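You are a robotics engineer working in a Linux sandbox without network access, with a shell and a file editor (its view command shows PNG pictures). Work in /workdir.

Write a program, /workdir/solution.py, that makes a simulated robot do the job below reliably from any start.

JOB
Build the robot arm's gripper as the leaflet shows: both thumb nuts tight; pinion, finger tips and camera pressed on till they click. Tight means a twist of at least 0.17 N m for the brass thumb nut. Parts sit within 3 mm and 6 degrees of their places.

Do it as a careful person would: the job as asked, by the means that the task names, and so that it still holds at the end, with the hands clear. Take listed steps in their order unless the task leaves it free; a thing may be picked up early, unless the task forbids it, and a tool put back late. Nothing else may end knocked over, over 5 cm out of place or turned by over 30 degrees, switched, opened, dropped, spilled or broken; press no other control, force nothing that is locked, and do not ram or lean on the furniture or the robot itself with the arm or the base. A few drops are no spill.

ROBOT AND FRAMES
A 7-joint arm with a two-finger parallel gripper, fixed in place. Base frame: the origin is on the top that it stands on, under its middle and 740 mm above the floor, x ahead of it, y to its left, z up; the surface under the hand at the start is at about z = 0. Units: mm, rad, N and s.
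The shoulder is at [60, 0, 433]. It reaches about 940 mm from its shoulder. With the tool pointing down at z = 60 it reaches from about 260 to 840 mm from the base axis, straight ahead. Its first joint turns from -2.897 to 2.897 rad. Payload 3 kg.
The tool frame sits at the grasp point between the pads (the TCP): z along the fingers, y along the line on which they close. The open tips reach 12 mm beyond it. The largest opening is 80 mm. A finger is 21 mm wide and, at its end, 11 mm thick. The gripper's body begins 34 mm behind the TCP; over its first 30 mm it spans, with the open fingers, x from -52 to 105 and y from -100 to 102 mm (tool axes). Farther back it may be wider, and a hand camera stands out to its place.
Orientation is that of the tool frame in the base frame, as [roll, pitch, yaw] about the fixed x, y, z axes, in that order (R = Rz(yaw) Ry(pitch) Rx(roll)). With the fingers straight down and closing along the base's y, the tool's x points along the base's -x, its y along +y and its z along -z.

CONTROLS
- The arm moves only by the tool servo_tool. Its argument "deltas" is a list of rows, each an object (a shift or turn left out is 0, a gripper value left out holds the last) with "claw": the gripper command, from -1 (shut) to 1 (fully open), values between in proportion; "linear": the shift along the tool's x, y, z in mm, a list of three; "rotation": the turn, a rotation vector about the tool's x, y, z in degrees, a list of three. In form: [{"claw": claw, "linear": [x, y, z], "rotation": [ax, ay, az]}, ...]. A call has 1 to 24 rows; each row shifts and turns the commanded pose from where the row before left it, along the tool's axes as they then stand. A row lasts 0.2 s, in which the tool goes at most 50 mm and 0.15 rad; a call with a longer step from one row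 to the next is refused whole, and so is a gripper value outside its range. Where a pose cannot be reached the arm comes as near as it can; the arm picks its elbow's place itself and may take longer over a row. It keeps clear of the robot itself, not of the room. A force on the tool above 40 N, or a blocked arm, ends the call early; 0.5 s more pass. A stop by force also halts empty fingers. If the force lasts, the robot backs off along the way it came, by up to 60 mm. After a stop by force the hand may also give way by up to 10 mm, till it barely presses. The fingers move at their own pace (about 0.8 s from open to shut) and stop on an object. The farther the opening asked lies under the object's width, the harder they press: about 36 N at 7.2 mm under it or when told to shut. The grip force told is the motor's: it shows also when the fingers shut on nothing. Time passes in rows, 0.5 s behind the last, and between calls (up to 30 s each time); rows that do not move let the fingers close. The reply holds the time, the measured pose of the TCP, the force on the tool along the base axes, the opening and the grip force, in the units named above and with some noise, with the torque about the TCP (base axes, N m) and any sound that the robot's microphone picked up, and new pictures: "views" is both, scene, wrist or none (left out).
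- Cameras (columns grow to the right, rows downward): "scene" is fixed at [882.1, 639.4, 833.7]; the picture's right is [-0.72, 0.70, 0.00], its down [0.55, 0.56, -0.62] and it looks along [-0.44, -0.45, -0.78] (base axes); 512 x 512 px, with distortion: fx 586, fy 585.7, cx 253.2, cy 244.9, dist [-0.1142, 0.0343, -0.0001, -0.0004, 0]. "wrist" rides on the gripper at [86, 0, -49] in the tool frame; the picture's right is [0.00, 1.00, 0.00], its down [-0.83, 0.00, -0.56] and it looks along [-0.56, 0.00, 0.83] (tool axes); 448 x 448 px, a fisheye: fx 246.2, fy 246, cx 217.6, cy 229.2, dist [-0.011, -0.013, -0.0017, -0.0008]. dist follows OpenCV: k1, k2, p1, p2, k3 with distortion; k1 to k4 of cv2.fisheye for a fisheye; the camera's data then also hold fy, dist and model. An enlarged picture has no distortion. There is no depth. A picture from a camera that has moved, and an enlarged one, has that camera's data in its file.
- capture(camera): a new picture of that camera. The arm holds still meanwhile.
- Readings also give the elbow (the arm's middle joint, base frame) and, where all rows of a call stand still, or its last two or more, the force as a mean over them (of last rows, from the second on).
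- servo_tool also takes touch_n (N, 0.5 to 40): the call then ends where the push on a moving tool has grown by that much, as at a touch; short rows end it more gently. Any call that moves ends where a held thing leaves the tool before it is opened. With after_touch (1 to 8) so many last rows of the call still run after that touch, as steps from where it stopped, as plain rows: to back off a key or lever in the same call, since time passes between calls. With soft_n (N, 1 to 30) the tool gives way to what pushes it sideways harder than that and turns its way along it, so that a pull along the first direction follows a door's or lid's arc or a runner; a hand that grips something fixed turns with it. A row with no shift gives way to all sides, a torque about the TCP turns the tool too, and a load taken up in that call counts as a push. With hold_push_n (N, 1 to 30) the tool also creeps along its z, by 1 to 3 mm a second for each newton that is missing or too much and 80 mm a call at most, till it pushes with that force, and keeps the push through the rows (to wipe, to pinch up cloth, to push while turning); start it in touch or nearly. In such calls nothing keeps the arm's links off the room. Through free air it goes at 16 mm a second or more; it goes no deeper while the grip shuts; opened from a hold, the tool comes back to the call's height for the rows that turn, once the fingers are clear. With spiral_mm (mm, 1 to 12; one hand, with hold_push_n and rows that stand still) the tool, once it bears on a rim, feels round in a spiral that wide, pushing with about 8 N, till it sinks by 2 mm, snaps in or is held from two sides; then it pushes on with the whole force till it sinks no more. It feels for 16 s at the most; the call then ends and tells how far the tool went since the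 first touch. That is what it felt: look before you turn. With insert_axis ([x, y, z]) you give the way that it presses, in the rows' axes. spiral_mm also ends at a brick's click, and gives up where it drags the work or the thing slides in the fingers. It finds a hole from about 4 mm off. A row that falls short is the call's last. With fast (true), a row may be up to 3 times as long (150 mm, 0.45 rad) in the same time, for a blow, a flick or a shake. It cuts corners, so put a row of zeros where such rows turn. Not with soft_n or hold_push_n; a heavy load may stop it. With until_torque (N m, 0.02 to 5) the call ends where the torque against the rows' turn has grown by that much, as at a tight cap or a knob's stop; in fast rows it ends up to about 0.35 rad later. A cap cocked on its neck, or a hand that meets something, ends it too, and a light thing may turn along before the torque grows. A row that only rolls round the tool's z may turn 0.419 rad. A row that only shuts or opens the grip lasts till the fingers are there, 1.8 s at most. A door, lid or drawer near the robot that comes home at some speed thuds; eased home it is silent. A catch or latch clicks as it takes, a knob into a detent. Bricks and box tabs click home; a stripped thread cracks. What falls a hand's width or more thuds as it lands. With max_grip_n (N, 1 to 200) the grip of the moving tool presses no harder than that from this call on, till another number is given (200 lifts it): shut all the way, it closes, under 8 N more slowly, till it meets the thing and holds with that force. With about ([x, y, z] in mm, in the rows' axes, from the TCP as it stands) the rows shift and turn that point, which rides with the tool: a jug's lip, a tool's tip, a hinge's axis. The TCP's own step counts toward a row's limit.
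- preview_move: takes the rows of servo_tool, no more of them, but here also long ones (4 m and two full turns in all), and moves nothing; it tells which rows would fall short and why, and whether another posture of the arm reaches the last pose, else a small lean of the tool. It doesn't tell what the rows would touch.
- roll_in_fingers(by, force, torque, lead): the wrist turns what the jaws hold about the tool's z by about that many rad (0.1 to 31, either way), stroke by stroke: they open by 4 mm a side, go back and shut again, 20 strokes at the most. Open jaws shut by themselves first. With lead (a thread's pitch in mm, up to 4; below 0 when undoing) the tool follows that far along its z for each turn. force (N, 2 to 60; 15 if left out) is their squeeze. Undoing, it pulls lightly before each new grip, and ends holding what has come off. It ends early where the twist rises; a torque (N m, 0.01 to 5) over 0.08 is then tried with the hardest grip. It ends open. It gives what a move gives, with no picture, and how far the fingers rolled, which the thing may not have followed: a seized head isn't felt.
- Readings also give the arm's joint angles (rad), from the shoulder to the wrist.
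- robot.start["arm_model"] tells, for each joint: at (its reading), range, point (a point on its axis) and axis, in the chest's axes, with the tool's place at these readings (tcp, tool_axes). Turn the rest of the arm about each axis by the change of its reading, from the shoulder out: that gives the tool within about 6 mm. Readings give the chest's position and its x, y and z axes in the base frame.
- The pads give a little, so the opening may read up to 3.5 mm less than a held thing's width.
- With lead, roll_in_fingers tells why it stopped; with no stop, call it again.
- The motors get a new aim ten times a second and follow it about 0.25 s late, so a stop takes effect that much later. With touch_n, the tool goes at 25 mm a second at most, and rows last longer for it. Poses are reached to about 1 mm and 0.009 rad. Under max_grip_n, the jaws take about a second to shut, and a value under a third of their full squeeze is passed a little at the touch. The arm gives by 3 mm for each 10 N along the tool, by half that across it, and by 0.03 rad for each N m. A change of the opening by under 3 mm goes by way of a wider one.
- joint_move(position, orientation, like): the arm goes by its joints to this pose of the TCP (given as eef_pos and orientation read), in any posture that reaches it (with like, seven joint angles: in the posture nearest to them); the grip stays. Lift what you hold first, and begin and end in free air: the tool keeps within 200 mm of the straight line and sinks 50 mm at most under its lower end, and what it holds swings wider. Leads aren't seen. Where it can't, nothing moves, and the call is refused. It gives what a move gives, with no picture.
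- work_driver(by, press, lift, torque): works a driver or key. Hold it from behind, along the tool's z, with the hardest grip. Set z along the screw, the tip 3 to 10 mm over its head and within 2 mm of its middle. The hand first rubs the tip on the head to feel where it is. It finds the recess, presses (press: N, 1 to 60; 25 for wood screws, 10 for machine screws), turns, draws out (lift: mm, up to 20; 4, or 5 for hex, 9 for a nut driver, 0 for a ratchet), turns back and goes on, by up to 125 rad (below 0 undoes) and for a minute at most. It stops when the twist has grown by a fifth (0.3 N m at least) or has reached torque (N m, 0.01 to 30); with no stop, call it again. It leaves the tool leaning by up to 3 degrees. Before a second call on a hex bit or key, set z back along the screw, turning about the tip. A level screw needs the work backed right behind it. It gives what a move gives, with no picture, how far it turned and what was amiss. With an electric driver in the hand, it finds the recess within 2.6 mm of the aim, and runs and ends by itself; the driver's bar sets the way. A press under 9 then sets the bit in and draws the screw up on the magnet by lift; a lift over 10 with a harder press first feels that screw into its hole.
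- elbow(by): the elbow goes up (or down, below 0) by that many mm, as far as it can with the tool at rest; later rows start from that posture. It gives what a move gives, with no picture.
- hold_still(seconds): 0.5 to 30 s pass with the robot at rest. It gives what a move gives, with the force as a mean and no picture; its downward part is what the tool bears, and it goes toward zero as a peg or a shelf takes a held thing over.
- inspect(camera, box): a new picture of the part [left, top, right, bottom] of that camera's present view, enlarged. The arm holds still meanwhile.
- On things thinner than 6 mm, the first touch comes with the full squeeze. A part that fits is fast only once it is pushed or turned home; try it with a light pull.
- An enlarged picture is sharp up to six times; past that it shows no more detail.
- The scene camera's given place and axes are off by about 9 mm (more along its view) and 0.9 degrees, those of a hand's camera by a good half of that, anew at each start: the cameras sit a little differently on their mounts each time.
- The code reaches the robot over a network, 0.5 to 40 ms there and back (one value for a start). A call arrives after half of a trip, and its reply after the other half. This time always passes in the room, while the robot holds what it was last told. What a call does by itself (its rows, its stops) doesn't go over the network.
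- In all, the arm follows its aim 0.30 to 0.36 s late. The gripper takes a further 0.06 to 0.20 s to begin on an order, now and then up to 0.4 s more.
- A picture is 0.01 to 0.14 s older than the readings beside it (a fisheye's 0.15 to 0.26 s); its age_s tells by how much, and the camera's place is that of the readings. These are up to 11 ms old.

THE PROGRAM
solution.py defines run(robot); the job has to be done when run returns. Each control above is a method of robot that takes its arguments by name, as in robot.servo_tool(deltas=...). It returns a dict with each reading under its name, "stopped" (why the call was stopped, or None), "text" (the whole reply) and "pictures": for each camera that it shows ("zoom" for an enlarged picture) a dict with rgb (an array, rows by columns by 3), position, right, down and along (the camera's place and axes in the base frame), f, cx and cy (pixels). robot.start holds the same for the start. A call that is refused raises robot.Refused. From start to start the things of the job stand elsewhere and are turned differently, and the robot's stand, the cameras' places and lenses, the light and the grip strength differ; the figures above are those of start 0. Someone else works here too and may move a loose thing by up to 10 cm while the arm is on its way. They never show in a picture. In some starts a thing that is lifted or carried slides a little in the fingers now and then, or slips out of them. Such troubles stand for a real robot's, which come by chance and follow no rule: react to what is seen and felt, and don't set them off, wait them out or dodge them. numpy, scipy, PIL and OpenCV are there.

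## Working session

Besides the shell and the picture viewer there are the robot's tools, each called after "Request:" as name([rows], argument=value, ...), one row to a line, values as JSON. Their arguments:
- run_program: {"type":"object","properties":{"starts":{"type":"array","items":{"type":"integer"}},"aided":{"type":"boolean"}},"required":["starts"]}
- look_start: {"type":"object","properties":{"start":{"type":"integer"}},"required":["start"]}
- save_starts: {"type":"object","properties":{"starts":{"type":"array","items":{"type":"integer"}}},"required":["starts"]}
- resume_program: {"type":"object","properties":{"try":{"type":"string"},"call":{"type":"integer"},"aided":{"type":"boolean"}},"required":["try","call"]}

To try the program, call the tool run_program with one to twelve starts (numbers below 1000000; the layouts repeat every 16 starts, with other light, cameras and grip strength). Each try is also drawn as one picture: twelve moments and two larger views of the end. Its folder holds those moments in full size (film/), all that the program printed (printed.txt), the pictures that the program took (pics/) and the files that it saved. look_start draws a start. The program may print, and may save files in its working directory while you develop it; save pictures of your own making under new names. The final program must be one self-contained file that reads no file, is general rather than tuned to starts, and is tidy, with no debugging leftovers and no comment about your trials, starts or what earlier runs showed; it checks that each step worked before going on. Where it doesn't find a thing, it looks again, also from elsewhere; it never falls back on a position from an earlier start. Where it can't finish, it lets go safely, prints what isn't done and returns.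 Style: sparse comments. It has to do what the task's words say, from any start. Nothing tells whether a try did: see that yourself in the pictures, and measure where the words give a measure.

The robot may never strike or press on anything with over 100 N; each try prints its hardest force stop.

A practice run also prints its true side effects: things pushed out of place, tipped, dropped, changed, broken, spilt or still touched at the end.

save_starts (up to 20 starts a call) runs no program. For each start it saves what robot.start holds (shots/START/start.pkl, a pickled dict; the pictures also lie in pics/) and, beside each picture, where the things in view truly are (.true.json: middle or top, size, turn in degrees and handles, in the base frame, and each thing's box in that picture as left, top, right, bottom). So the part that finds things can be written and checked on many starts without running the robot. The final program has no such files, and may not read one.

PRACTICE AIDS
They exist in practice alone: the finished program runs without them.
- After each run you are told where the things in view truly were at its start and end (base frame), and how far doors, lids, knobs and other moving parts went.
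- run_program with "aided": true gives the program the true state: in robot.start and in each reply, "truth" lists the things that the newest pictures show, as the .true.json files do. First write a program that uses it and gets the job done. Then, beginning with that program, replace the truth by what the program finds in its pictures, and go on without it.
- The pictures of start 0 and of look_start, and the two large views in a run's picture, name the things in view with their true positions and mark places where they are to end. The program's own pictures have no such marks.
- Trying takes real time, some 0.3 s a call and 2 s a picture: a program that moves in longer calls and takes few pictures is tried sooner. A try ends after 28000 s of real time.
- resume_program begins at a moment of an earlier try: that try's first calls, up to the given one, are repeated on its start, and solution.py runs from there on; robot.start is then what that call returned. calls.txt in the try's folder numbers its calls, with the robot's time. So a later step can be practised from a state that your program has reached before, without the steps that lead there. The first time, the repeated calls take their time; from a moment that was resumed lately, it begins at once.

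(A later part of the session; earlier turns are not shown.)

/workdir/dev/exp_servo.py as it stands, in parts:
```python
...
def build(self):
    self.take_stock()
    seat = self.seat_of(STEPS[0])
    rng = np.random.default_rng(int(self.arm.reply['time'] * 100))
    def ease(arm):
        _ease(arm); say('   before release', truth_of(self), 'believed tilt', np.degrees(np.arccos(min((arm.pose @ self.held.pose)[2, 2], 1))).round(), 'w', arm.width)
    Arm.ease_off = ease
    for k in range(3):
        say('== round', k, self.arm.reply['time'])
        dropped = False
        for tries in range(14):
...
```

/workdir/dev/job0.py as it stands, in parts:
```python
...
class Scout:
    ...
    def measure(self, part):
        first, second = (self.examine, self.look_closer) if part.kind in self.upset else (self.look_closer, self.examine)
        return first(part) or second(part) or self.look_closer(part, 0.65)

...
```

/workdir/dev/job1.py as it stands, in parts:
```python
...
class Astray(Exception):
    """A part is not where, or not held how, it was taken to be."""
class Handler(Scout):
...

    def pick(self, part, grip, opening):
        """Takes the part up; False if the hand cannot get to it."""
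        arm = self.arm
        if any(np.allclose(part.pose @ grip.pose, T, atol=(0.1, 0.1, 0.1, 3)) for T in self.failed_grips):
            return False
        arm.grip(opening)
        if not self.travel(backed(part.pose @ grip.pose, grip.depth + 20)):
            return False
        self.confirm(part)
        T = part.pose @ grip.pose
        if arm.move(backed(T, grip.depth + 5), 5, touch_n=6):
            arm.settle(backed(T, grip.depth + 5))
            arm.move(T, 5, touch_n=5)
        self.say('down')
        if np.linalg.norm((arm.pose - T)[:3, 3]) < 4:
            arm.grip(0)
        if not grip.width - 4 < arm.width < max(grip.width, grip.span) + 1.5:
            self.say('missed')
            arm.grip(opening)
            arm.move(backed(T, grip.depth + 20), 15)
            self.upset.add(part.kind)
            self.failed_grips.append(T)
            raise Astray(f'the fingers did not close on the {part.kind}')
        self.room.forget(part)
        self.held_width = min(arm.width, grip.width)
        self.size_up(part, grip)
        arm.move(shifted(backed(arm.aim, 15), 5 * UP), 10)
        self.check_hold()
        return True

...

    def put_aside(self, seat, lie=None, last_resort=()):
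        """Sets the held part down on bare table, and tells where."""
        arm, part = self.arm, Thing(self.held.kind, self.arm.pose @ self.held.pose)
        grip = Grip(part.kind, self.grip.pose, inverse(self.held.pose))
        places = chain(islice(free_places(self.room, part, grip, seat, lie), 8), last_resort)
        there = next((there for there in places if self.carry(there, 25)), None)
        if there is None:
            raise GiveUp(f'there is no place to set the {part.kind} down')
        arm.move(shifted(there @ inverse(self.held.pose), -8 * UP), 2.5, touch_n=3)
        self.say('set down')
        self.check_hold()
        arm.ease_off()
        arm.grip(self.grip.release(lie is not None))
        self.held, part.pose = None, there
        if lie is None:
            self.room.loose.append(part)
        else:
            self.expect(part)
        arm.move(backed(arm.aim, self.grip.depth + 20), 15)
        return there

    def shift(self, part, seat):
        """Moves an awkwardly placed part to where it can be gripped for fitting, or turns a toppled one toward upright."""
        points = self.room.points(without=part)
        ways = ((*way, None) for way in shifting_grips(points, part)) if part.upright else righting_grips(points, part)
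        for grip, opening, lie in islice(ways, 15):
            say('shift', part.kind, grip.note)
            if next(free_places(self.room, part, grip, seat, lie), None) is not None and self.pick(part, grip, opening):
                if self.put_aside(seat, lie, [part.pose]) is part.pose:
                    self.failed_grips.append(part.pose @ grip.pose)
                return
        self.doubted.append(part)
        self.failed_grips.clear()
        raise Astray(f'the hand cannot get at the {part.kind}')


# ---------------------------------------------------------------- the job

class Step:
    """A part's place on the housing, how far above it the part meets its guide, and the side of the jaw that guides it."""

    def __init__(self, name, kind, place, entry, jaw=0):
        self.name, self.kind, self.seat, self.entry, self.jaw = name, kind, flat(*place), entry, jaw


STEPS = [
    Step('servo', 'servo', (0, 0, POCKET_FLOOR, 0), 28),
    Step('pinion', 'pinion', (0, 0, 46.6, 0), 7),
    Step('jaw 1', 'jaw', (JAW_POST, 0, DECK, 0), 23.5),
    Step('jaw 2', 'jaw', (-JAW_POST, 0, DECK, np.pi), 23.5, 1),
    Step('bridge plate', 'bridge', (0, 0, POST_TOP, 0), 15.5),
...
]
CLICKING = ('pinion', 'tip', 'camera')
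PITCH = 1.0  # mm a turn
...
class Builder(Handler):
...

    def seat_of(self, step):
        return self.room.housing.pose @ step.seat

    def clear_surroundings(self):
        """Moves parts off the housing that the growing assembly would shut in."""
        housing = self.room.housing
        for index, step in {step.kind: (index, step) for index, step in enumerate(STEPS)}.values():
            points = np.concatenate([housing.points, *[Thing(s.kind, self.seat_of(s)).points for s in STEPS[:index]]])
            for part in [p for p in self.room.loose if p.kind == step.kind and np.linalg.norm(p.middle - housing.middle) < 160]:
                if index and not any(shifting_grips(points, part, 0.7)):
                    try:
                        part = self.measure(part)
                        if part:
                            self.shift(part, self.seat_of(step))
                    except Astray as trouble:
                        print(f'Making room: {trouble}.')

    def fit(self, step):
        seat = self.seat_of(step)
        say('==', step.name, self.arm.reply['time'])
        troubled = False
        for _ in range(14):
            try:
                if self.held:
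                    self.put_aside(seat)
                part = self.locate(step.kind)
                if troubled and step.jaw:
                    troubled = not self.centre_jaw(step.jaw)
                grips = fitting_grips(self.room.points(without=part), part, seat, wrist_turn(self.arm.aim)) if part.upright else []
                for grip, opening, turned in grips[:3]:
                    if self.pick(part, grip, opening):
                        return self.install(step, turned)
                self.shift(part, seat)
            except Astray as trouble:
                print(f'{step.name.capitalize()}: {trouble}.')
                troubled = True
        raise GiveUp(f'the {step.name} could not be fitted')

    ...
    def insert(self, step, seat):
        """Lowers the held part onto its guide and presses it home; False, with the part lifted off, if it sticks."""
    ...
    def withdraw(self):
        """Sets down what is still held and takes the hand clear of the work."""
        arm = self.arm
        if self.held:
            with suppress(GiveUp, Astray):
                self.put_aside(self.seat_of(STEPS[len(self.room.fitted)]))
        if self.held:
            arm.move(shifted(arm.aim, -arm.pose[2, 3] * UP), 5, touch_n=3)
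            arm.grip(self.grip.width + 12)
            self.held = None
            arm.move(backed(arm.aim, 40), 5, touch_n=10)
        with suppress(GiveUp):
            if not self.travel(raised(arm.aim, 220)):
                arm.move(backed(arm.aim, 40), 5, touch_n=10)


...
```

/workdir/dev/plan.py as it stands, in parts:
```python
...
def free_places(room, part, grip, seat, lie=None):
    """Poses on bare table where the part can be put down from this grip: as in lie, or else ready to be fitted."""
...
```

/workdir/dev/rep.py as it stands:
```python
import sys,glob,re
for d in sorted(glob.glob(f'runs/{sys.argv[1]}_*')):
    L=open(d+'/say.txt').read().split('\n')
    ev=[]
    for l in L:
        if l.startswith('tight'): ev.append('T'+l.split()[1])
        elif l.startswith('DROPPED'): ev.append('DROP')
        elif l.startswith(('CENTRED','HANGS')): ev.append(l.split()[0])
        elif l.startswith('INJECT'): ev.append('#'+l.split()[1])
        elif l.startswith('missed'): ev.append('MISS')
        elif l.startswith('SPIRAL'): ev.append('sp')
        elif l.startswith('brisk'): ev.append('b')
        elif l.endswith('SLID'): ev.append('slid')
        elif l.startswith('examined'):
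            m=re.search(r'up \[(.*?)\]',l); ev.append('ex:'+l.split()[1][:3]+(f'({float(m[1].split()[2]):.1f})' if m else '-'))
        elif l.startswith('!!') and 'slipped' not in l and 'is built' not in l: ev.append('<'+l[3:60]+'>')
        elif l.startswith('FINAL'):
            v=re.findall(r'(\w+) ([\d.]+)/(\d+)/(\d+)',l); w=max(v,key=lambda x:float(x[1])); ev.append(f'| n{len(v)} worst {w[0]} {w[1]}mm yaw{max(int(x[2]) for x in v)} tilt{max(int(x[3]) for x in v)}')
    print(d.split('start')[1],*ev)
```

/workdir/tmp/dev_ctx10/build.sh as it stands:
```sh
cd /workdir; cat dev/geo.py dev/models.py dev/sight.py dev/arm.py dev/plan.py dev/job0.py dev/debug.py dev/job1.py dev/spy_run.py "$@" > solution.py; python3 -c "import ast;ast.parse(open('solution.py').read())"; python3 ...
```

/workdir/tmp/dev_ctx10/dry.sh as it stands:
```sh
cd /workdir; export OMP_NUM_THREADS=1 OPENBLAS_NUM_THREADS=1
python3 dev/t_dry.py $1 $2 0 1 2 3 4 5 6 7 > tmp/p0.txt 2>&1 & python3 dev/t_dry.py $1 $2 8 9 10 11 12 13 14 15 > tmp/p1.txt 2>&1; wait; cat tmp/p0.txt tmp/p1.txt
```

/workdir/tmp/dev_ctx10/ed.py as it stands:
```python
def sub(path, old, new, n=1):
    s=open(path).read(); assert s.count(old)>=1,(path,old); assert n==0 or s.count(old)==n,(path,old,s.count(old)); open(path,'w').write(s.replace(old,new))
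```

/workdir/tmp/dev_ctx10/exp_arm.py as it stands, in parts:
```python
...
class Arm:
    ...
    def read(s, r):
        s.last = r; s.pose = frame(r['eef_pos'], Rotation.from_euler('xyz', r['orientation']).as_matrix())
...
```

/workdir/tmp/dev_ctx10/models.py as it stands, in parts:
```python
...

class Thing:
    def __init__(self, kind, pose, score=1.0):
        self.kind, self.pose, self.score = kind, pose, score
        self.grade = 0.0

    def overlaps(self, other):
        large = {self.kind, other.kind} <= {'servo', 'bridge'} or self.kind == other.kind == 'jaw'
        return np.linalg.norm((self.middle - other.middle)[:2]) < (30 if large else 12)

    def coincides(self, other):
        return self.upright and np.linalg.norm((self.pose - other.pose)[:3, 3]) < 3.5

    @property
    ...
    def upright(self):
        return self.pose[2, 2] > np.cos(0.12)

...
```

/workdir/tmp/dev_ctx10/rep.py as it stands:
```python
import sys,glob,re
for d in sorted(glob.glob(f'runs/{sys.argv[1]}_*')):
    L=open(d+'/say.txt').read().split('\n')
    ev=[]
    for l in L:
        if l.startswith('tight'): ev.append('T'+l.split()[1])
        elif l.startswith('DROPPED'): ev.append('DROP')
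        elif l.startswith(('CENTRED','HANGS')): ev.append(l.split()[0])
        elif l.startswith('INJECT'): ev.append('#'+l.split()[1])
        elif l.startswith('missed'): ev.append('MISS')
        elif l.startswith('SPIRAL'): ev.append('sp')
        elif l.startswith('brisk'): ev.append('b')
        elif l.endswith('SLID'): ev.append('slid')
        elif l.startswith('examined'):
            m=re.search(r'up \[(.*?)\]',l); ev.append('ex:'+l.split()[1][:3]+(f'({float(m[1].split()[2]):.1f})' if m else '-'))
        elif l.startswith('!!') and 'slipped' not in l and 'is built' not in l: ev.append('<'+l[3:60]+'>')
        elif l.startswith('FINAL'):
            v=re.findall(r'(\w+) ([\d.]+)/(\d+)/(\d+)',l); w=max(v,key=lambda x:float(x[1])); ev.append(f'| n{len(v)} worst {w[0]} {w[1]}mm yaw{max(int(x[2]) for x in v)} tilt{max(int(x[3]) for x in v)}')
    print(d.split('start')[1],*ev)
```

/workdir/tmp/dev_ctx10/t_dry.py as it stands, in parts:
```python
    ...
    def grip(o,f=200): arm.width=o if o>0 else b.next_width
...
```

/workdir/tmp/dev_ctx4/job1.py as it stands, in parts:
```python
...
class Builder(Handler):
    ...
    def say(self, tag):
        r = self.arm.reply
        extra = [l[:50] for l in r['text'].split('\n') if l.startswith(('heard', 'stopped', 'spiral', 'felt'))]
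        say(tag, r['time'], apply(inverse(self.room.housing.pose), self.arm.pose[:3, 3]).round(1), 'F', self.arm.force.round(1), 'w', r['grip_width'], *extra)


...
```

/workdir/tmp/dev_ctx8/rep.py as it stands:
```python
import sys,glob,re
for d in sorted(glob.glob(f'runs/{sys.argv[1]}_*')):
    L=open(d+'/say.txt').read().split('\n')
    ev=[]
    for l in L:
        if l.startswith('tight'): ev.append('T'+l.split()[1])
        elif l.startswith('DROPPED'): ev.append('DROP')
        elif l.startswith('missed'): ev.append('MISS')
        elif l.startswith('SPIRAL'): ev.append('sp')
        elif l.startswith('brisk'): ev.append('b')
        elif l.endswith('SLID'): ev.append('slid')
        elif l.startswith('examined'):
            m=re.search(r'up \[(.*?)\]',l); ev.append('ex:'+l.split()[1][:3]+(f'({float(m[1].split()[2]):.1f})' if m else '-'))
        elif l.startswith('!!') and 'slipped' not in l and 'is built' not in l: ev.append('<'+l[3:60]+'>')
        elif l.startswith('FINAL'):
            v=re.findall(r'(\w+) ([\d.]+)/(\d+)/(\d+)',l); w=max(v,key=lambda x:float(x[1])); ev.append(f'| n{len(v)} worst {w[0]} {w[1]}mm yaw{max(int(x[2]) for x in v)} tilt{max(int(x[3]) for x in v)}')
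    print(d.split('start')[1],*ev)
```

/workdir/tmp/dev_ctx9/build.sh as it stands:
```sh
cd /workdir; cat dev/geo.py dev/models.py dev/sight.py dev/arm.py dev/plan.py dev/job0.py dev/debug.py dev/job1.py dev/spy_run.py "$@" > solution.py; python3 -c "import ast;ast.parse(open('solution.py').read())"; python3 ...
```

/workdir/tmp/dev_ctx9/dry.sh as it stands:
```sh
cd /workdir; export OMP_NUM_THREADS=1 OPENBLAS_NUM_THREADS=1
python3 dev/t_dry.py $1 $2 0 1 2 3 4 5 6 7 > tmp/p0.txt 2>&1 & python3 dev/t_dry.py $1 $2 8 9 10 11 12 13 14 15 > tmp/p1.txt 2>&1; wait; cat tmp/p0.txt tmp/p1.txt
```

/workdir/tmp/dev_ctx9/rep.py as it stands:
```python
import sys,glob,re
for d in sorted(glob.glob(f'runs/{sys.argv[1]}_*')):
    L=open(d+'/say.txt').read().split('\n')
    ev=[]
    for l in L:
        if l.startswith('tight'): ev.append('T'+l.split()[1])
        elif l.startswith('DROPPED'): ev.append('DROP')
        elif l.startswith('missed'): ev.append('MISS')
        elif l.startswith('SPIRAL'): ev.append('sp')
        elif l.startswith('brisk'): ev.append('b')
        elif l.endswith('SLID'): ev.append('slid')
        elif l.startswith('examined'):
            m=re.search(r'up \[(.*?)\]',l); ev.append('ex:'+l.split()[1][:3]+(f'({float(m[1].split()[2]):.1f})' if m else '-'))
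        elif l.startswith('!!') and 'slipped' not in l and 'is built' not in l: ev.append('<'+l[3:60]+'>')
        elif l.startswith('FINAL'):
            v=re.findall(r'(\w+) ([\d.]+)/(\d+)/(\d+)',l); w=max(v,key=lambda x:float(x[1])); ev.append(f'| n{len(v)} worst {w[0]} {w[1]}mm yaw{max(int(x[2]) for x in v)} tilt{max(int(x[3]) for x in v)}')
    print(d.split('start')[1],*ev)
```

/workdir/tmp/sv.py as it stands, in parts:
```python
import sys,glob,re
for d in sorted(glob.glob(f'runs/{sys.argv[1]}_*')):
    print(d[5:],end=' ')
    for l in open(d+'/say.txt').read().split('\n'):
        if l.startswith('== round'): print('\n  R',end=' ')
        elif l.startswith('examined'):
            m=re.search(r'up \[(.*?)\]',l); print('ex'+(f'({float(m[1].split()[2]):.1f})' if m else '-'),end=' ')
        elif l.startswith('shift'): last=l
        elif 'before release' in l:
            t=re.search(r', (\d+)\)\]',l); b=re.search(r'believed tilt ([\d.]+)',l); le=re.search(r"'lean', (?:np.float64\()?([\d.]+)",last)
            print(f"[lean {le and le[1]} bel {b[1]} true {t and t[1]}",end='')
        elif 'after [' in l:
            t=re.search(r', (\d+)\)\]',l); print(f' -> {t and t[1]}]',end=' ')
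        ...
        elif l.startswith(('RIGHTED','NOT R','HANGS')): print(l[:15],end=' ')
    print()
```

```bash
cd /workdir; python3 tmp/sv.py 060
```

```text
060_start300 
  R D ex(0.2) [lean 0.3 bel 9.0 true 9 -> 0] ex(1.0) RIGHTED after 1 
  R ex(1.0) D ex(0.0) <the fingers did not close on the serv> ex(0.0) [lean 0.2 bel 90.0 true 90 -> 90] ex(0.0) [lean 0.9 bel 7.0 true 7 -> 0] ex(1.0) RIGHTED after 3 
  R ex(1.0) D ex(0.0) [lean 0.0 bel 90.0 true 90 -> 90] ex(-0.0) [lean 0.5 bel 13.0 true 13 -> 0] ex(1.0) RIGHTED after 2 
060_start303 
  R D ex(0.0) [lean 0.0 bel 90.0 true 90 -> 90] ex(-0.0) [lean 0.5 bel 13.0 true 13 -> 0] ex(1.0) RIGHTED after 2 
  R ex(1.0) D ex(-0.0) [lean 0.0 bel 90.0 true 90 -> 90] ex(0.0) [lean 0.9 bel 7.0 true 7 -> 0] ex(1.0) RIGHTED after 2 
  R ex(1.0) D ex(0.0) [lean 0.34 bel 89.0 true 89 -> 90] ex(-0.0) [lean 0.5 bel 13.0 true 13 -> 0] ex(1.0) RIGHTED after 2 
060_start325 
  R D ex(1.0) RIGHTED after 0 
  R ex(1.0) D ex(0.0) [lean 0.0 bel 90.0 true 90 -> 90] ex(0.0) [lean 0.9 bel 7.0 true 7 -> 0] ex(1.0) RIGHTED after 2 
  R ex(1.0) D ex(0.0) [lean 0.4 bel 16.0 true 16 -> 0] ex(1.0) RIGHTED after 1 
060_start329 
  R D ex(-0.0) [lean 0.0 bel 90.0 true 90 -> 90] ex(0.0) [lean 0.9 bel 7.0 true 7 -> 0] ex(1.0) RIGHTED after 2 
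  R ex(1.0) D ex(0.0) [lean 0.4 bel 15.0 true 15 -> 0] ex(1.0) RIGHTED after 1 
  R ex(1.0) D ex(-0.0) [lean 0.0 bel 90.0 true 90 -> 90] ex(0.0) [lean 0.5 bel 13.0 true 13 -> 0] ex(1.0) RIGHTED after 2 
```

```bash
cd /workdir && python3 - <<'EOF'
import sys; sys.path.insert(0,'dev')
from ed import sub
J='dev/job1.py'
s=open(J).read()
a=s.index("class Step:"); b=s.index("CLICKING = ")
steps=s[a:b]
open(J,'w').write(s[:a]+s[b:])
sub(J, "# ---------------------------------------------------------------- the job\n\nCLICKING", "# ---------------------------------------------------------------- the job\n\nCLICKING")
sub('dev/models.py', "class Thing:\n", steps.rstrip()+"\n\n\nclass Thing:\n")
sub(J, """    def pick(self, part, grip, opening):""", """    def seat_for(self, kind):
        \"\"\"The place that the next part of the kind goes to.\"\"\"
        step = next(step for step in STEPS[len(self.room.fitted):] + STEPS if step.kind == kind)
        return self.room.housing.pose @ step.seat

    def pick(self, part, grip, opening):""")
sub(J, "    def put_aside(self, seat, lie=None, last_resort=()):", "    def put_aside(self, lie=None, last_resort=()):")
sub(J, "free_places(self.room, part, grip, seat, lie), 8)", "free_places(self.room, part, grip, self.seat_for(part.kind), lie), 8)")
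sub(J, """    def shift(self, part, seat):
        \"\"\"Moves an awkwardly placed part to where it can be gripped for fitting, or turns a toppled one toward upright.\"\"\"
        points = self.room.points(without=part)
""", """    def shift(self, part):
        \"\"\"Moves an awkwardly placed part into the open, or turns a toppled one toward upright; False if it is boxed in.\"\"\"
        points, seat = self.room.points(without=part), self.seat_for(part.kind)
""")
sub(J, """                if self.put_aside(seat, lie, [part.pose]) is part.pose:
                    self.failed_grips.append(part.pose @ grip.pose)
                return
        self.doubted.append(part)
        self.failed_grips.clear()
        raise Astray(f'the hand cannot get at the {part.kind}')
""", """                if self.put_aside(lie, [part.pose]) is part.pose:
                    self.failed_grips.append(part.pose @ grip.pose)
                return True
        return False

    def make_room(self, part):
        \"\"\"Moves away the nearest loose neighbour that can be moved; False if there is none.\"\"\"
        surface_of = cKDTree(part.points)
        gaps = {other: surface_of.query(other.points)[0].min() for other in self.room.loose if other is not part}
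        for other in sorted(gaps, key=gaps.get)[:3]:
            neighbour = gaps[other] < 65 and self.measure(other)
            say('make room', other.kind, round(gaps[other]), bool(neighbour))
            if neighbour and self.shift(neighbour):
                return True
        return False
""")
sub(J, """    def seat_of(self, step):
        return self.room.housing.pose @ step.seat

""", "")
sub(J, """        for index, step in {step.kind: (index, step) for index, step in enumerate(STEPS)}.values():
            points = np.concatenate([housing.points, *[Thing(s.kind, self.seat_of(s)).points for s in STEPS[:index]]])
            for part in [p for p in self.room.loose if p.kind == step.kind and np.linalg.norm(p.middle - housing.middle) < 160]:""",
"""        for kind, index in {step.kind: index for index, step in enumerate(STEPS)}.items():
            points = np.concatenate([housing.points, *[Thing(s.kind, housing.pose @ s.seat).points for s in STEPS[:index]]])
            for part in [p for p in self.room.loose if p.kind == kind and np.linalg.norm(p.middle - housing.middle) < 160]:""")
sub(J, "self.shift(part, self.seat_of(step))", "self.shift(part)")
sub(J, "        seat = self.seat_of(step)\n", "        seat = self.seat_for(step.kind)\n")
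sub(J, "                    self.put_aside(seat)\n", "                    self.put_aside()\n")
sub(J, """                self.shift(part, seat)
""", """                if not self.shift(part) and not self.make_room(part):
                    self.doubted.append(part)
                    self.failed_grips.clear()
                    raise Astray(f'the hand cannot get at the {part.kind}')
""")
sub(J, "self.put_aside(self.seat_of(STEPS[len(self.room.fitted)]))", "self.put_aside()")
EOF
grep -n "seat_of\|put_aside(\|shift(" dev/*.py | grep -v "^dev/job1\|exp_topple"; sed -i 's/self.seat_of(STEPS\[0\])/self.seat_for("servo")/; s/put_aside(seat)/put_aside()/; s/self.shift(part, seat)/self.shift(part)/' dev/exp_servo.py; sed -n 1,70p dev/t_dry.py
```

```text
dev/exp_servo.py:8:    seat = self.seat_of(STEPS[0])
dev/exp_servo.py:18:                if self.held: self.put_aside(seat)
dev/exp_servo.py:34:                self.shift(part, seat)
dev/exp_snap.py:5:    step=STEPS[-1]; seat=b.seat_of(step); part=b.locate('camera')
dev/t_plan.py:5:def shift(room,part,seat,line,tag):
dev/t_plan.py:18:        if np.linalg.norm(part.middle-d['H'][:3,3])<160 and not shifting_grips(pts,part,0.7): shift(room,part,d['H']@STEPS[last].seat,line,'EARLY ')
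dev/t_plan.py:22:        if not fitting_grips(room.points(part),part,seat,0): shift(room,part,seat,line,'')
# dry run of all planning with a kinematic arm: python t_dry.py jitter seed layouts...
exec(open('dev/fake.py').read())
LAY=pickle.load(open('dev/layouts.pkl','rb'))
def dry(i,jit,seed):
    rng=np.random.default_rng(seed*100+i); d=LAY[i]; notes=[]
    housing=Thing('housing',d['H']); leaflet=Thing('leaflet',d['L'])
    back=apply(inverse(housing.pose),leaflet.pose[:3,3])[1]
    b=Builder(R); arm=b.arm; room=b.room; room.housing=housing
    room.fixed+=[housing,Thing('peg',d['H']),leaflet,Thing('wall',housing.pose@flat(0,back,0,np.pi*(back>0)))]
    room.loose=[Thing(*p[:2]) for p in d['parts']]
    room.bare=cv2.morphologyEx(d['bare'].astype(np.uint8),cv2.MORPH_CLOSE,np.ones((41,41),np.uint8))>0
    for p in room.loose:
        p.pose=shifted(p.pose,(*rng.normal(0,.7,2),0))@flat(0,0,0,rng.normal(0,.02))
        if rng.random()<jit:
            tree=cKDTree(room.points(p)[:,:2])
            for _ in range(50):
                a=rng.uniform(0,6.28); q=Thing(p.kind,shifted(p.pose,rng.uniform(40,100)*np.array([np.cos(a),np.sin(a),0]))@flat(0,0,0,rng.uniform(-.5,.5)))
                if tree.query(q.points[:,:2])[0].min()>15 and 230<np.hypot(*q.middle[:2])<860 and sample(room.bare.astype(np.float32),q.points[None,::10,:2]/CELL+220).min()>.5:
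                    p.pose=q.pose; break
    def go(T,a=None):
        a=arm.chain.posture(T) if a is None else a
        if a is None: notes.append(f'UNREACH{T[:3,3].round()}')
        else: arm.angles=a
        arm.aim=arm.pose=T.copy(); return True
    arm.follow=lambda poses,**k: go(poses[-1])
    arm.swing=go
    arm.settle=go; arm.ease_off=lambda:None
    def grip(o,f=200): arm.width=o if o>0 else b.next_width
    arm.grip=grip
    class V: pass
    def look(p,h): v=V(); v.pose=arm.pose@arm.mount; return v
    arm.look=look
    def look_closer(part,*a):
        if not b.go_and_look(part.middle,100,230,part=part): notes.append(f'NOVIEW {part.kind}{part.middle.round()}')
        return part
    b.look_closer=b.examine=look_closer
    b.survey=lambda *a:None
    b.confirm=lambda p:None
    def size_up(part,g): b.grip,b.held=g,Thing(part.kind,inverse(g.square))
    b.size_up=size_up
    pick=b.pick
    def pick2(part,g,o):
        b.next_width=g.width-1; ok=pick(part,g,o)
        notes.append((part.kind[:3] if ok else 'x')+('' if g in GRIPS[part.kind] else '*')); return ok
    b.pick=pick2
    locate=b.locate
    def locate2(kind):
        if sum('cannot get' in n for n in notes)>2: raise GiveUp('stuck')
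        return locate(kind)
    b.locate=locate2
    def insert(step,seat):
        P=seat@inverse(b.held.pose)
        if clearance(P,hand_blocks(b.grip.width+6),room.points())<.3: notes.append('TIGHTSEAT')
        go(P); arm.clicked=True; return True
    b.insert=insert; b.screw_down=lambda *a:None; b.is_seated=lambda p,s:True; b.glance=lambda p:p
    globals()['print']=lambda *a:notes.append('<'+' '.join(map(str,a))+'>')
    go(frame(pickle.load(open(f'shots/{i}/start.pkl','rb'))['eef_pos'],down(np.pi))); t=time.time()
    notes.append(f'g{b.gauge()(arm.pose):.0f}')
    if not b.go_and_look(housing.pose[:3,3]+30*UP,200,250): notes.append('NOFIRST')
    try:
        b.clear_surroundings()
        for s in STEPS: b.fit(s)
        res='ok'
    except GiveUp as e: res=f'FAIL {e} {[(p.kind,p.pose[:2,3].round(),round(np.degrees(yaw_of(p.pose)))) for p in room.loose if p.kind==STEPS[len(room.fitted)].kind]}'
    b.withdraw()
    del globals()['print']
    print(i,seed,res,round(time.time()-t),' '.join(notes)[:400],flush=True)
    return b
if __name__=='__main__':
    for i in sys.argv[3:]: dry(int(i),float(sys.argv[1]),int(sys.argv[2]))
```

```bash
cd /workdir && sh dev/dry.sh 0.8 7 2>&1 | cut -c1-220; sh dev/build.sh dev/exp_faults.py
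```

```text
0 7 ok 7 g15 ser pin jaw jaw* jaw bri* bri nut* nut nut tip tip cam
1 7 ok 5 g15 ser pin jaw jaw bri nut nut tip tip cam* cam
2 7 ok 5 g15 ser* ser pin jaw jaw bri nut nut tip tip cam
3 7 ok 6 g15 ser pin* pin jaw jaw bri* bri nut nut tip tip* tip cam
4 7 ok 5 g15 ser pin jaw jaw bri nut nut tip* tip tip cam
5 7 ok 10 g15 tip* ser pin jaw jaw bri* bri nut* nut nut tip tip cam* cam
6 7 ok 5 g15 ser* ser pin jaw jaw* jaw bri nut nut tip tip cam
7 7 ok 8 g15 ser* ser pin jaw* jaw jaw* jaw bri* bri nut nut tip* tip tip cam
8 7 ok 7 g15 ser* ser pin jaw jaw* jaw bri* bri nut* nut nut tip tip cam
9 7 ok 5 g15 ser pin jaw jaw bri nut nut tip tip cam* cam
10 7 ok 7 g15 ser pin jaw jaw bri* bri nut nut tip tip cam* cam
11 7 ok 6 g15 ser pin jaw jaw* jaw bri* bri nut nut tip tip cam
12 7 ok 5 g15 ser pin jaw jaw* jaw bri* bri nut nut tip tip cam
13 7 ok 6 g15 ser pin jaw* jaw jaw* jaw bri nut* nut nut tip tip cam
14 7 ok 6 g15 ser pin jaw* jaw jaw bri* bri nut nut tip tip cam
15 7 ok 7 g15 ser pin jaw jaw* jaw bri nut nut* nut tip* tip tip cam* cam
```

Request:
run_program(starts=[132,133,134,135,136,337,339,346], aided=true)

```text
start 132: the program ran to its end; ended at 1619 s after 999 calls; force stops 0; side effects: none; picture: runs/061_start132/film.png
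truly, at the start (base frame, mm): black gripper servo middle [561.0, 79.0, 23.0], turned 151.0 degrees; blue toothed jaw middle [683.0, 189.0, 29.0], turned -125.0 degrees; blue toothed jaw middle [818.0, 237.0, 29.0], turned 128.0 degrees; grey bridge plate middle [374.0, 180.0, 8.0], turned -155.0 degrees; orange pinion middle [651.0, 279.0, 6.0], turned 168.0 degrees; red finger tip middle [535.0, 258.0, 12.0], turned -105.0 degrees; red finger tip middle [382.0, 54.0, 12.0], turned 173.0 degrees; brass thumb nut middle [450.0, 330.0, 7.0], turned 128.0 degrees; brass thumb nut middle [217.0, 261.0, 7.0], turned -107.0 degrees; green camera middle [342.0, 287.0, 14.0], turned 76.0 degrees
truly, at the end (base frame, mm): black gripper servo middle [490.0, 190.0, 30.0], turned -179.0 degrees; blue toothed jaw middle [505.0, 202.0, 63.0], turned 0.0 degrees; blue toothed jaw middle [497.0, 178.0, 63.0], turned 180.0 degrees; grey bridge plate middle [500.0, 190.0, 67.0], turned 180.0 degrees; red finger tip middle [541.0, 190.0, 90.0], turned -180.0 degrees; red finger tip middle [461.0, 190.0, 90.0], turned 0.0 degrees; brass thumb nut middle [500.0, 236.0, 71.0], turned -28.0 degrees; brass thumb nut middle [500.0, 144.0, 71.0], turned -124.0 degrees; green camera middle [550.0, 238.0, 48.0], turned -90.0 degrees; leaflet middle [585.0, -87.0, 133.0], turned -178.0 degrees
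Pinion: the pinion slipped out of the fingers.
Pinion: the fingers did not close on the pinion.
Thumb nut 2: the nut slipped out of the fingers.
Finger tip 1: its catch has let go.
Finger tip 1: its catch has let go.
Finger tip 2: the tip slipped out of the fingers.
Camera: the camera slipped out of the fingers.
The gripper is built.

start 133: the program ran to its end; ended at 1270 s after 777 calls; force stops 0; side effects: none; picture: runs/061_start133/film.png
truly, at the start (base frame, mm): black gripper servo middle [480.0, 297.0, 23.0], turned -89.0 degrees; blue toothed jaw middle [381.0, 258.0, 29.0], turned 139.0 degrees; blue toothed jaw middle [564.0, 278.0, 29.0], turned 14.0 degrees; grey bridge plate middle [144.0, 135.0, 8.0], turned -63.0 degrees; orange pinion middle [628.0, 133.0, 6.0], turned 75.0 degrees; red finger tip middle [237.0, 263.0, 12.0], turned 5.0 degrees; red finger tip middle [454.0, 212.0, 12.0], turned -34.0 degrees; brass thumb nut middle [329.0, 181.0, 7.0], turned 13.0 degrees; brass thumb nut middle [283.0, 241.0, 7.0], turned 122.0 degrees; green camera middle [288.0, -53.0, 14.0], turned 113.0 degrees
truly, at the end (base frame, mm): black gripper servo middle [440.0, 140.0, 30.0], turned -180.0 degrees; blue toothed jaw middle [455.0, 152.0, 63.0], turned 0.0 degrees; blue toothed jaw middle [447.0, 128.0, 63.0], turned 180.0 degrees; grey bridge plate middle [450.0, 140.0, 67.0], turned 0.0 degrees; red finger tip middle [411.0, 140.0, 90.0], turned 0.0 degrees; red finger tip middle [491.0, 140.0, 90.0], turned 0.0 degrees; brass thumb nut middle [450.0, 94.0, 71.0], turned 168.0 degrees; brass thumb nut middle [450.0, 186.0, 71.0], turned -89.0 degrees; green camera middle [500.0, 188.0, 48.0], turned -180.0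 degrees; leaflet middle [544.0, -160.0, 133.0], turned -173.0 degrees
Pinion: the pinion slipped out of the fingers.
Thumb nut 2: the nut slipped out of the fingers.
Thumb nut 2: the nut slipped out of the fingers.
Finger tip 1: the tip is not where it was seen.
Finger tip 2: the tip slipped out of the fingers.
Camera: the camera slipped out of the fingers.
The gripper is built.

start 134: the program ran to its end; ended at 973 s after 656 calls; force stops 0; side effects: none; picture: runs/061_start134/film.png
truly, at the start (base frame, mm): black gripper servo middle [253.0, -129.0, 23.0], turned -5.0 degrees; blue toothed jaw middle [442.0, -215.0, 29.0], turned 173.0 degrees; blue toothed jaw middle [548.0, -218.0, 29.0], turned 0.0 degrees; grey bridge plate middle [618.0, -75.0, 8.0], turned 34.0 degrees; orange pinion middle [312.0, -194.0, 6.0], turned -170.0 degrees; red finger tip middle [599.0, -165.0, 12.0], turned 135.0 degrees; red finger tip middle [811.0, -152.0, 12.0], turned -55.0 degrees; brass thumb nut middle [682.0, -184.0, 7.0], turned -40.0 degrees; brass thumb nut middle [495.0, -271.0, 7.0], turned -92.0 degrees; green camera middle [648.0, -277.0, 14.0], turned -105.0 degrees
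truly, at the end (base frame, mm): 
Pinion: the pinion slipped out of the fingers.
Pinion: the pinion slipped out of the fingers.
Stopped: the pinion could not be fitted.
Not fitted: pinion, jaw 1, jaw 2, bridge plate, thumb nut 1, thumb nut 2, finger tip 1, finger tip 2, camera.

start 135: the program ran to its end; ended at 702 s after 456 calls; force stops 0; side effects: gr nut1 on the floor; picture: runs/061_start135/film.png
truly, at the start (base frame, mm): black gripper servo middle [422.0, 164.0, 23.0], turned 65.0 degrees; blue toothed jaw middle [470.0, 246.0, 29.0], turned -49.0 degrees; blue toothed jaw middle [658.0, 449.0, 29.0], turned 25.0 degrees; grey bridge plate middle [108.0, 169.0, 8.0], turned -6.0 degrees; orange pinion middle [505.0, 504.0, 6.0], turned 14.0 degrees; red finger tip middle [225.0, 111.0, 12.0], turned -78.0 degrees; red finger tip middle [343.0, 32.0, 12.0], turned -142.0 degrees; brass thumb nut middle [227.0, 270.0, 7.0], turned -46.0 degrees; brass thumb nut middle [310.0, 397.0, 7.0], turned -27.0 degrees; green camera middle [240.0, 223.0, 14.0], turned 87.0 degrees; leaflet middle [594.0, 69.0, 133.0], turned -135.0 degrees
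truly, at the end (base frame, mm): black gripper servo middle [389.0, 305.0, 30.0], turned -135.0 degrees; blue toothed jaw middle [387.0, 319.0, 63.0], turned 45.0 degrees; blue toothed jaw middle [402.0, 301.0, 63.0], turned -135.0 degrees; grey bridge plate middle [396.0, 312.0, 67.0], turned 45.0 degrees; orange pinion middle [396.0, 312.0, 52.0], turned 16.0 degrees; red finger tip middle [343.0, 32.0, 12.0], turned -142.0 degrees; brass thumb nut middle [363.0, 344.0, 71.0], turned 74.0 degrees; brass thumb nut middle [-461.0, 1150.0, -733.0], turned 117.0 degrees; green camera middle [240.0, 223.0, 14.0], turned 87.0 degrees; leaflet middle [594.0, 69.0, 133.0], turned -135.0 degrees
Pinion: the pinion slipped out of the fingers.
Bridge plate: the bridge slipped out of the fingers.
Thumb nut 2: the nut slipped out of the fingers.
Stopped: no loose nut was found.
Not fitted: thumb nut 2, finger tip 1, finger tip 2, camera.

start 136: the program ran to its end; ended at 1665 s after 977 calls; force stops 0; side effects: none; picture: runs/061_start136/film.png
truly, at the start (base frame, mm): black gripper servo middle [553.0, 80.0, 23.0], turned -129.0 degrees; blue toothed jaw middle [339.0, 249.0, 29.0], turned 72.0 degrees; blue toothed jaw middle [860.0, 235.0, 29.0], turned 104.0 degrees; grey bridge plate middle [275.0, 79.0, 8.0], turned 118.0 degrees; orange pinion middle [700.0, 240.0, 6.0], turned -180.0 degrees; red finger tip middle [375.0, 159.0, 12.0], turned 48.0 degrees; red finger tip middle [243.0, 324.0, 12.0], turned 162.0 degrees; brass thumb nut middle [465.0, 313.0, 7.0], turned 29.0 degrees; brass thumb nut middle [401.0, 216.0, 7.0], turned 6.0 degrees; green camera middle [455.0, 79.0, 14.0], turned -21.0 degrees; leaflet middle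 [542.0, -124.0, 133.0], turned -171.0 degrees
truly, at the end (base frame, mm): black gripper servo middle [490.0, 190.0, 30.0], turned -179.0 degrees; blue toothed jaw middle [505.0, 202.0, 63.0], turned 0.0 degrees; blue toothed jaw middle [497.0, 179.0, 63.0], turned 179.0 degrees; grey bridge plate middle [500.0, 189.0, 67.0], turned -180.0 degrees; red finger tip middle [541.0, 190.0, 90.0], turned 0.0 degrees; red finger tip middle [461.0, 191.0, 90.0], turned 180.0 degrees; brass thumb nut middle [500.0, 236.0, 71.0], turned -112.0 degrees; brass thumb nut middle [500.0, 144.0, 71.0], turned -158.0 degrees; green camera middle [550.0, 238.0, 48.0], turned 0.0 degrees; leaflet middle [542.0, -124.0, 133.0], turned -171.0 degrees
Pinion: the pinion slipped out of the fingers.
Thumb nut 2: the nut slipped out of the fingers.
Finger tip 2: the tip slipped out of the fingers.
Camera: the camera slipped out of the fingers.
Camera: it does not sit right in the fingers.
The gripper is built.

start 337: the program ran to its end; ended at 1353 s after 793 calls; force stops 0; side effects: none; picture: runs/061_start337/film.png
truly, at the start (base frame, mm): black gripper servo middle [629.0, 198.0, 23.0], turned -66.0 degrees; blue toothed jaw middle [624.0, 276.0, 29.0], turned -165.0 degrees; blue toothed jaw middle [525.0, 61.0, 29.0], turned 50.0 degrees; grey bridge plate middle [372.0, 101.0, 8.0], turned 71.0 degrees; orange pinion middle [322.0, 245.0, 6.0], turned -60.0 degrees; red finger tip middle [235.0, 109.0, 12.0], turned 112.0 degrees; red finger tip middle [340.0, 344.0, 12.0], turned -149.0 degrees; brass thumb nut middle [544.0, 228.0, 8.0], turned 107.0 degrees; brass thumb nut middle [399.0, 275.0, 7.0], turned -107.0 degrees; green camera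 middle [250.0, 218.0, 14.0], turned 18.0 degrees
truly, at the end (base frame, mm): black gripper servo middle [440.0, 190.0, 30.0], turned -179.0 degrees; blue toothed jaw middle [446.0, 179.0, 63.0], turned 179.0 degrees; blue toothed jaw middle [455.0, 202.0, 63.0], turned 0.0 degrees; grey bridge plate middle [451.0, 190.0, 67.0], turned 0.0 degrees; red finger tip middle [411.0, 191.0, 90.0], turned -1.0 degrees; red finger tip middle [491.0, 190.0, 90.0], turned -179.0 degrees; brass thumb nut middle [450.0, 144.0, 71.0], turned 113.0 degrees; brass thumb nut middle [450.0, 236.0, 71.0], turned -26.0 degrees; green camera middle [500.0, 238.0, 48.0], turned -90.0 degrees; leaflet middle [434.0, -116.0, 133.0], turned 177.0 degrees
Pinion: the pinion slipped out of the fingers.
Thumb nut 2: the nut is not where it was seen.
Thumb nut 2: the nut slipped out of the fingers.
Thumb nut 2: the nut slipped out of the fingers.
Finger tip 2: the tip slipped out of the fingers.
Camera: the camera slipped out of the fingers.
The gripper is built.

start 339: the program ran to its end; ended at 1429 s after 873 calls; force stops 0; side effects: none; picture: runs/061_start339/film.png
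truly, at the start (base frame, mm): black gripper servo middle [493.0, -200.0, 23.0], turned -26.0 degrees; blue toothed jaw middle [673.0, -553.0, 29.0], turned 127.0 degrees; blue toothed jaw middle [476.0, -452.0, 29.0], turned 86.0 degrees; grey bridge plate middle [237.0, -139.0, 8.0], turned 120.0 degrees; orange pinion middle [645.0, -401.0, 6.0], turned -179.0 degrees; red finger tip middle [497.0, -366.0, 12.0], turned 46.0 degrees; red finger tip middle [255.0, 31.0, 12.0], turned -39.0 degrees; brass thumb nut middle [395.0, -184.0, 8.0], turned 153.0 degrees; brass thumb nut middle [327.0, -143.0, 7.0], turned 84.0 degrees; green camera middle [435.0, -74.0, 14.0], turned -35.0 degrees
truly, at the end (base frame, mm): black gripper servo middle [410.0, -283.0, 30.0], turned 136.0 degrees; blue toothed jaw middle [407.0, -296.0, 63.0], turned 135.0 degrees; blue toothed jaw middle [429.0, -285.0, 63.0], turned -45.0 degrees; grey bridge plate middle [417.0, -289.0, 67.0], turned 135.0 degrees; red finger tip middle [446.0, -318.0, 90.0], turned -45.0 degrees; red finger tip middle [390.0, -263.0, 90.0], turned -45.0 degrees; brass thumb nut middle [385.0, -322.0, 71.0], turned -127.0 degrees; brass thumb nut middle [450.0, -257.0, 71.0], turned -134.0 degrees; green camera middle [487.0, -291.0, 48.0], turned 135.0 degrees; leaflet middle [214.0, -469.0, 133.0], turned 132.0 degrees
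Pinion: the pinion slipped out of the fingers.
Thumb nut 2: the nut slipped out of the fingers.
Thumb nut 2: the nut is not where it was seen.
Finger tip 2: the tip slipped out of the fingers.
Finger tip 2: its catch has let go.
Camera: the camera slipped out of the fingers.
The gripper is built.

start 346: the program ran to its end; ended at 1379 s after 832 calls; force stops 0; side effects: gr camera on the floor; picture: runs/061_start346/film.png
truly, at the start (base frame, mm): black gripper servo middle [656.0, 285.0, 23.0], turned -122.0 degrees; blue toothed jaw middle [405.0, 114.0, 29.0], turned 103.0 degrees; blue toothed jaw middle [733.0, 24.0, 29.0], turned -4.0 degrees; grey bridge plate middle [183.0, 137.0, 8.0], turned -37.0 degrees; orange pinion middle [679.0, 143.0, 6.0], turned 177.0 degrees; red finger tip middle [176.0, 234.0, 12.0], turned 119.0 degrees; red finger tip middle [441.0, 226.0, 12.0], turned -59.0 degrees; brass thumb nut middle [381.0, 284.0, 7.0], turned 41.0 degrees; brass thumb nut middle [352.0, 226.0, 7.0], turned -136.0 degrees; green camera middle [447.0, -17.0, 14.0], turned -62.0 degrees; leaflet middle [424.0, -156.0, 133.0], turned 177.0 degrees
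truly, at the end (base frame, mm): black gripper servo middle [491.0, 140.0, 30.0], turned -180.0 degrees; blue toothed jaw middle [505.0, 151.0, 63.0], turned -1.0 degrees; blue toothed jaw middle [497.0, 128.0, 63.0], turned 180.0 degrees; grey bridge plate middle [499.0, 140.0, 67.0], turned 0.0 degrees; red finger tip middle [461.0, 140.0, 90.0], turned 0.0 degrees; red finger tip middle [540.0, 140.0, 90.0], turned 0.0 degrees; brass thumb nut middle [500.0, 94.0, 71.0], turned -179.0 degrees; brass thumb nut middle [500.0, 186.0, 71.0], turned -132.0 degrees; leaflet middle [424.0, -156.0, 133.0], turned 177.0 degrees
Pinion: the pinion slipped out of the fingers.
Bridge plate: the bridge slipped out of the fingers.
Thumb nut 2: the nut slipped out of the fingers.
Finger tip 2: the tip slipped out of the fingers.
Camera: the camera slipped out of the fingers.
Camera: the camera slipped out of the fingers.
Camera: the camera slipped out of the fingers.
Stopped: no loose camera was found.
Not fitted: camera.
```

```bash
cd /workdir; python3 dev/rep.py 061
```

```text
132 ex:tip(1.0) #drop DROP ex:pin(-1.0) ex:pin(-1.0) MISS <Pinion: the fingers did not close on the pinion.> ex:pin(-1.0) ex:pin(0.0) ex:pin(1.0) #jaw sp CENTRED CENTRED T0.220 #drop DROP ex:nut(1.0) T0.210 CENTRED #push slid sp CENTRED <Finger tip 1: its catch has let go.> ex:tip(1.0) CENTRED sp CENTRED <Finger tip 1: its catch has let go.> ex:tip(1.0) CENTRED ex:tip(1.0) #drop DROP ex:tip(1.0) CENTRED #drop DROP ex:cam- ex:cam(0.0) ex:cam(1.0) | n10 worst tip 2.9mm yaw1 tilt0
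133 #drop DROP ex:pin(1.0) #jaw slid CENTRED T0.257 #drop DROP ex:nut(-1.0) ex:nut(0.0) ex:nut(1.0) DROP ex:nut(1.0) T0.243 CENTRED #push <Finger tip 1: the tip is not where it was seen.> CENTRED #drop DROP ex:tip(1.0) CENTRED #drop DROP ex:cam(1.0) | n10 worst tip 3.0mm yaw0 tilt0
134 #drop DROP ex:pin(-1.0) ex:pin(-0.0) DROP ex:pin(-1.0) ex:pin(-1.0) ex:pin(-1.0) ex:pin(-1.0) ex:pin(-1.0) ex:pin(-1.0) ex:pin(-1.0) ex:pin(-1.0) ex:pin(-1.0) ex:pin(-1.0) ex:pin(-1.0) <Stopped: the pinion could not be fitted.> <Not fitted: pinion, jaw 1, jaw 2, bridge plate, thumb nut>
135 #drop DROP ex:pin(1.0) #jaw sp CENTRED DROP ex:bri(1.0) T0.260 #drop DROP ex:nut- ex:nut- <Stopped: no loose nut was found.> <Not fitted: thumb nut 2, finger tip 1, finger tip 2, came>
136 #drop DROP ex:pin(-1.0) ex:pin(-1.0) ex:pin(-0.0) ex:pin(1.0) #jaw CENTRED T0.250 #drop DROP ex:nut- ex:nut(-1.0) ex:nut(0.0) ex:nut(1.0) T0.260 CENTRED #push sp sp #drop DROP ex:tip(-0.0) CENTRED ex:tip(-0.0) ex:tip(1.0) sp #drop DROP ex:cam(-0.0) ex:cam(1.0) <Camera: it does not sit right in the fingers.> ex:cam(1.0) | n10 worst tip 3.0mm yaw1 tilt0
337 #drop DROP ex:pin(-1.0) ex:pin(-1.0) ex:pin(0.0) ex:pin(1.0) b #jaw sp slid slid T0.250 <Thumb nut 2: the nut is not where it was seen.> #drop DROP ex:nut(1.0) DROP ex:nut(1.0) T0.270 CENTRED #push sp sp sp CENTRED #drop DROP ex:tip(1.0) CENTRED slid sp #drop DROP ex:cam(1.0) slid | n10 worst tip 2.9mm yaw1 tilt0
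339 #drop DROP ex:pin(1.0) #jaw T0.257 #drop DROP ex:nut- <Thumb nut 2: the nut is not where it was seen.> ex:nut(-1.0) ex:nut(0.0) ex:nut(1.0) T0.273 CENTRED #push sp CENTRED #drop DROP ex:tip(1.0) CENTRED sp CENTRED <Finger tip 2: its catch has let go.> ex:tip(1.0) CENTRED #drop DROP ex:cam(-0.0) ex:cam(-0.0) ex:cam(1.0) | n10 worst jaw 2.3mm yaw1 tilt0
346 #drop DROP ex:pin- ex:pin(0.0) ex:pin(1.0) #jaw CENTRED slid DROP ex:bri(1.0) T0.273 #drop DROP ex:nut(1.0) T0.257 CENTRED #push sp CENTRED #drop DROP ex:tip(1.0) CENTRED DROP ex:cam(0.0) ex:cam(0.0) ex:cam(1.0) #drop DROP ex:cam(0.0) DROP ex:cam- ex:cam- <Stopped: no loose camera was found.> <Not fitted: camera.>
```

```bash
cd /workdir && grep -h "CENTRED\|INJECT push\|^seated" runs/061_start133/say.txt | cut -c1-150 | sed -n 3,22p; echo; grep "shift\|examined\|DROP\|set down" runs/061_start134/say.txt | sed 's/np.float64//g' | cut -c1-150 | head -24; echo; tail -14 runs/061_start346/say.txt | sed 's/np.float64//g' | cut -c1-170
```

```text
seated [-4.8 -0. ] -0.002 0.93 [(array([-2. , 11.9, 63.4]), 0.0, 0)]
CENTRED 254.0 [38.6 -0.5 77.9] F [-4.7 -2.1  0.5] w 9.0
seated [-0.5 -0.2] -0.028 0.7 [(array([ 2. , 11.9, 63.4]), 0.0, 0)]
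seated [ 0.8 -0.6] -0.005 0.75 [(array([ -2. , -12.1,  63.4]), 180.0, 0)]
seated [-0.2 -0.1] -0.001 0.68 [(array([-0. , -0.1, 67.4]), 0.0, 0)]
seated [0.2 0. ] 0.009 0.87 [(array([ 0.1, 45.9, 71.4]), -89.0, 0)]
seated [-0.1  0.1] -0.034 0.8 [(array([ -0.1, -46.1,  71.4]), 168.0, 0)]
CENTRED 999.5 [43.6 -0.2 77.2] F [-6.9 -1.9 -1.8] w 8.7
INJECT push True
CENTRED 1027.9 [38.2 -0.  78.5] F [ 4.6 -0.4  1. ] w 8.7
seated [ 1.1 -0.2] -0.013 0.98 [(array([39. , -0.1, 90.4]), -1.0, 0)]
CENTRED 1113.4 [-38.1  -0.   78. ] F [-1.4 -0.3  0. ] w 8.8
seated [-0.6 -0.4] 0.001 1.0 [(array([-39. ,  -0. ,  90.4]), 0.0, 0)]
seated [ 0.  -0.2] 0.003 0.8 [(array([50.1, 47.9, 48.4]), -180.0, 0)]

shift servo ((-10, 0, 22), 0.2, 0, 0)
set down 66.3 [147.6 -39.9  36.8] F [ 0.4 -0.6  0.7] w 19.1 stopped in row 13: the force on the tool changed b
DROPPED 133.3 [-127.9   34.8   95.1] F [ 0.3 -0.1  0.2] w 0.1
examined pinion [ 624.5 -110.9   10.8] up [-0.  0. -1.] low 5.7 0.91 3 [('pinion', [624.0, -111.0, 11.0], 116.0, 180)]
shift pinion ((2.2), 'lean', (0.8), 'left', (1.79))
shift pinion ((2.32), 'lean', (0.4), 'left', (1.84))
shift pinion ((2.41), 'lean', (0.5), 'left', (1.74))
set down 189.0 [316.7 105.3  27.3] F [ 0.  -0.2  0.8] w 34.6 stopped in row 13: the force on the tool changed b
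examined pinion [ 177.5 -248.7   17.9] up [-0.83 -0.57 -0.  ] low 0.0 0.9 2 [('pinion', [178.0, -249.0, 18.0], -54.0, 90)]
shift pinion ((0.68), 'lean', (0.4), 'left', (0.27))
DROPPED 233.1 [320.4 109.9 340. ] F [ 0.1  0.  -0. ] w 0.0
examined pinion [ 144.5 -266.7    5.1] up [-0.  0. -1.] low 0.0 0.93 2 [('pinion', [145.0, -267.0, 6.0], -45.0, 180)]
shift pinion ((2.24), 'lean', (0.5), 'left', (1.74))
shift pinion ((2.24), 'lean', (0.5), 'left', (1.74))
set down 284.6 [354.  125.2  18.8] F [ 0.5 -1.2  0.2] w 34.7 stopped in row 13: the force on the tool changed b
examined pinion [ 145.2 -267.4    5.1] up [ 0.  0. -1.] low 0.0 0.91 3 [('pinion', [145.0, -267.0, 6.0], -46.0, 180)]
shift pinion ((2.24), 'lean', (0.5), 'left', (1.74))
set down 347.2 [353.3 127.   19. ] F [ 0.3 -0.2  0.6] w 34.6 stopped in row 12: the force on the tool changed b
examined pinion [ 145.6 -267.     5.1] up [-0. -0. -1.] low 0.0 0.91 3 [('pinion', [146.0, -267.0, 6.0], -46.0, 180)]
shift pinion ((2.24), 'lean', (0.5), 'left', (1.74))
shift pinion ((2.24), 'lean', (0.5), 'left', (1.74))
shift pinion ((2.24), 'lean', (0.5), 'left', (1.74))
set down 414.8 [354.6 125.7  18.2] F [ 0.1 -0.6  0.9] w 34.7 stopped in row 13: the force on the tool changed b
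examined pinion [ 145.8 -265.8    5.1] up [ 0.  0. -1.] low 0.0 0.9 3 [('pinion', [146.0, -266.0, 6.0], -46.0, 180)]

held [ 0.8  0.  -0.5] [ 0.1  0.1 -0. ] 0.7 w 16.7 18.0 ('true', array([-0.7,  0.2, -0.1]), 0)
INJECT drop [121.  64.]
DROPPED 1252.2 [120.9  63.7  94.6] F [-0.1  0.3 -0. ] w 0.0
!! Camera: the camera slipped out of the fingers.
examined camera [607.4 220.3   9. ] up [ 0.66 -0.75  0.  ] low 0.0 0.8 3 [('camera', [608.0, 220.0, 9.0], 131.0, 90)]
shift camera ((0.85), 'lean', (0.1), 'left', (1.57))
close [-0.6 -0.5] 0.002 0.77
down 1286.6 [109.4  83.   17.8] F [-0.6  2.2  1. ] w 36.1
DROPPED 1293.9 [ 99.3 138.3  43.8] F [-0.1 -0.4 -0.5] w 0.0 heard: thud, thud stopped in row 1: the held thing left the tool; th
!! Camera: the camera slipped out of the fingers.
examined camera nothing 3
examined camera nothing 3
!! Stopped: no loose camera was found.
!! Not fitted: camera.
```

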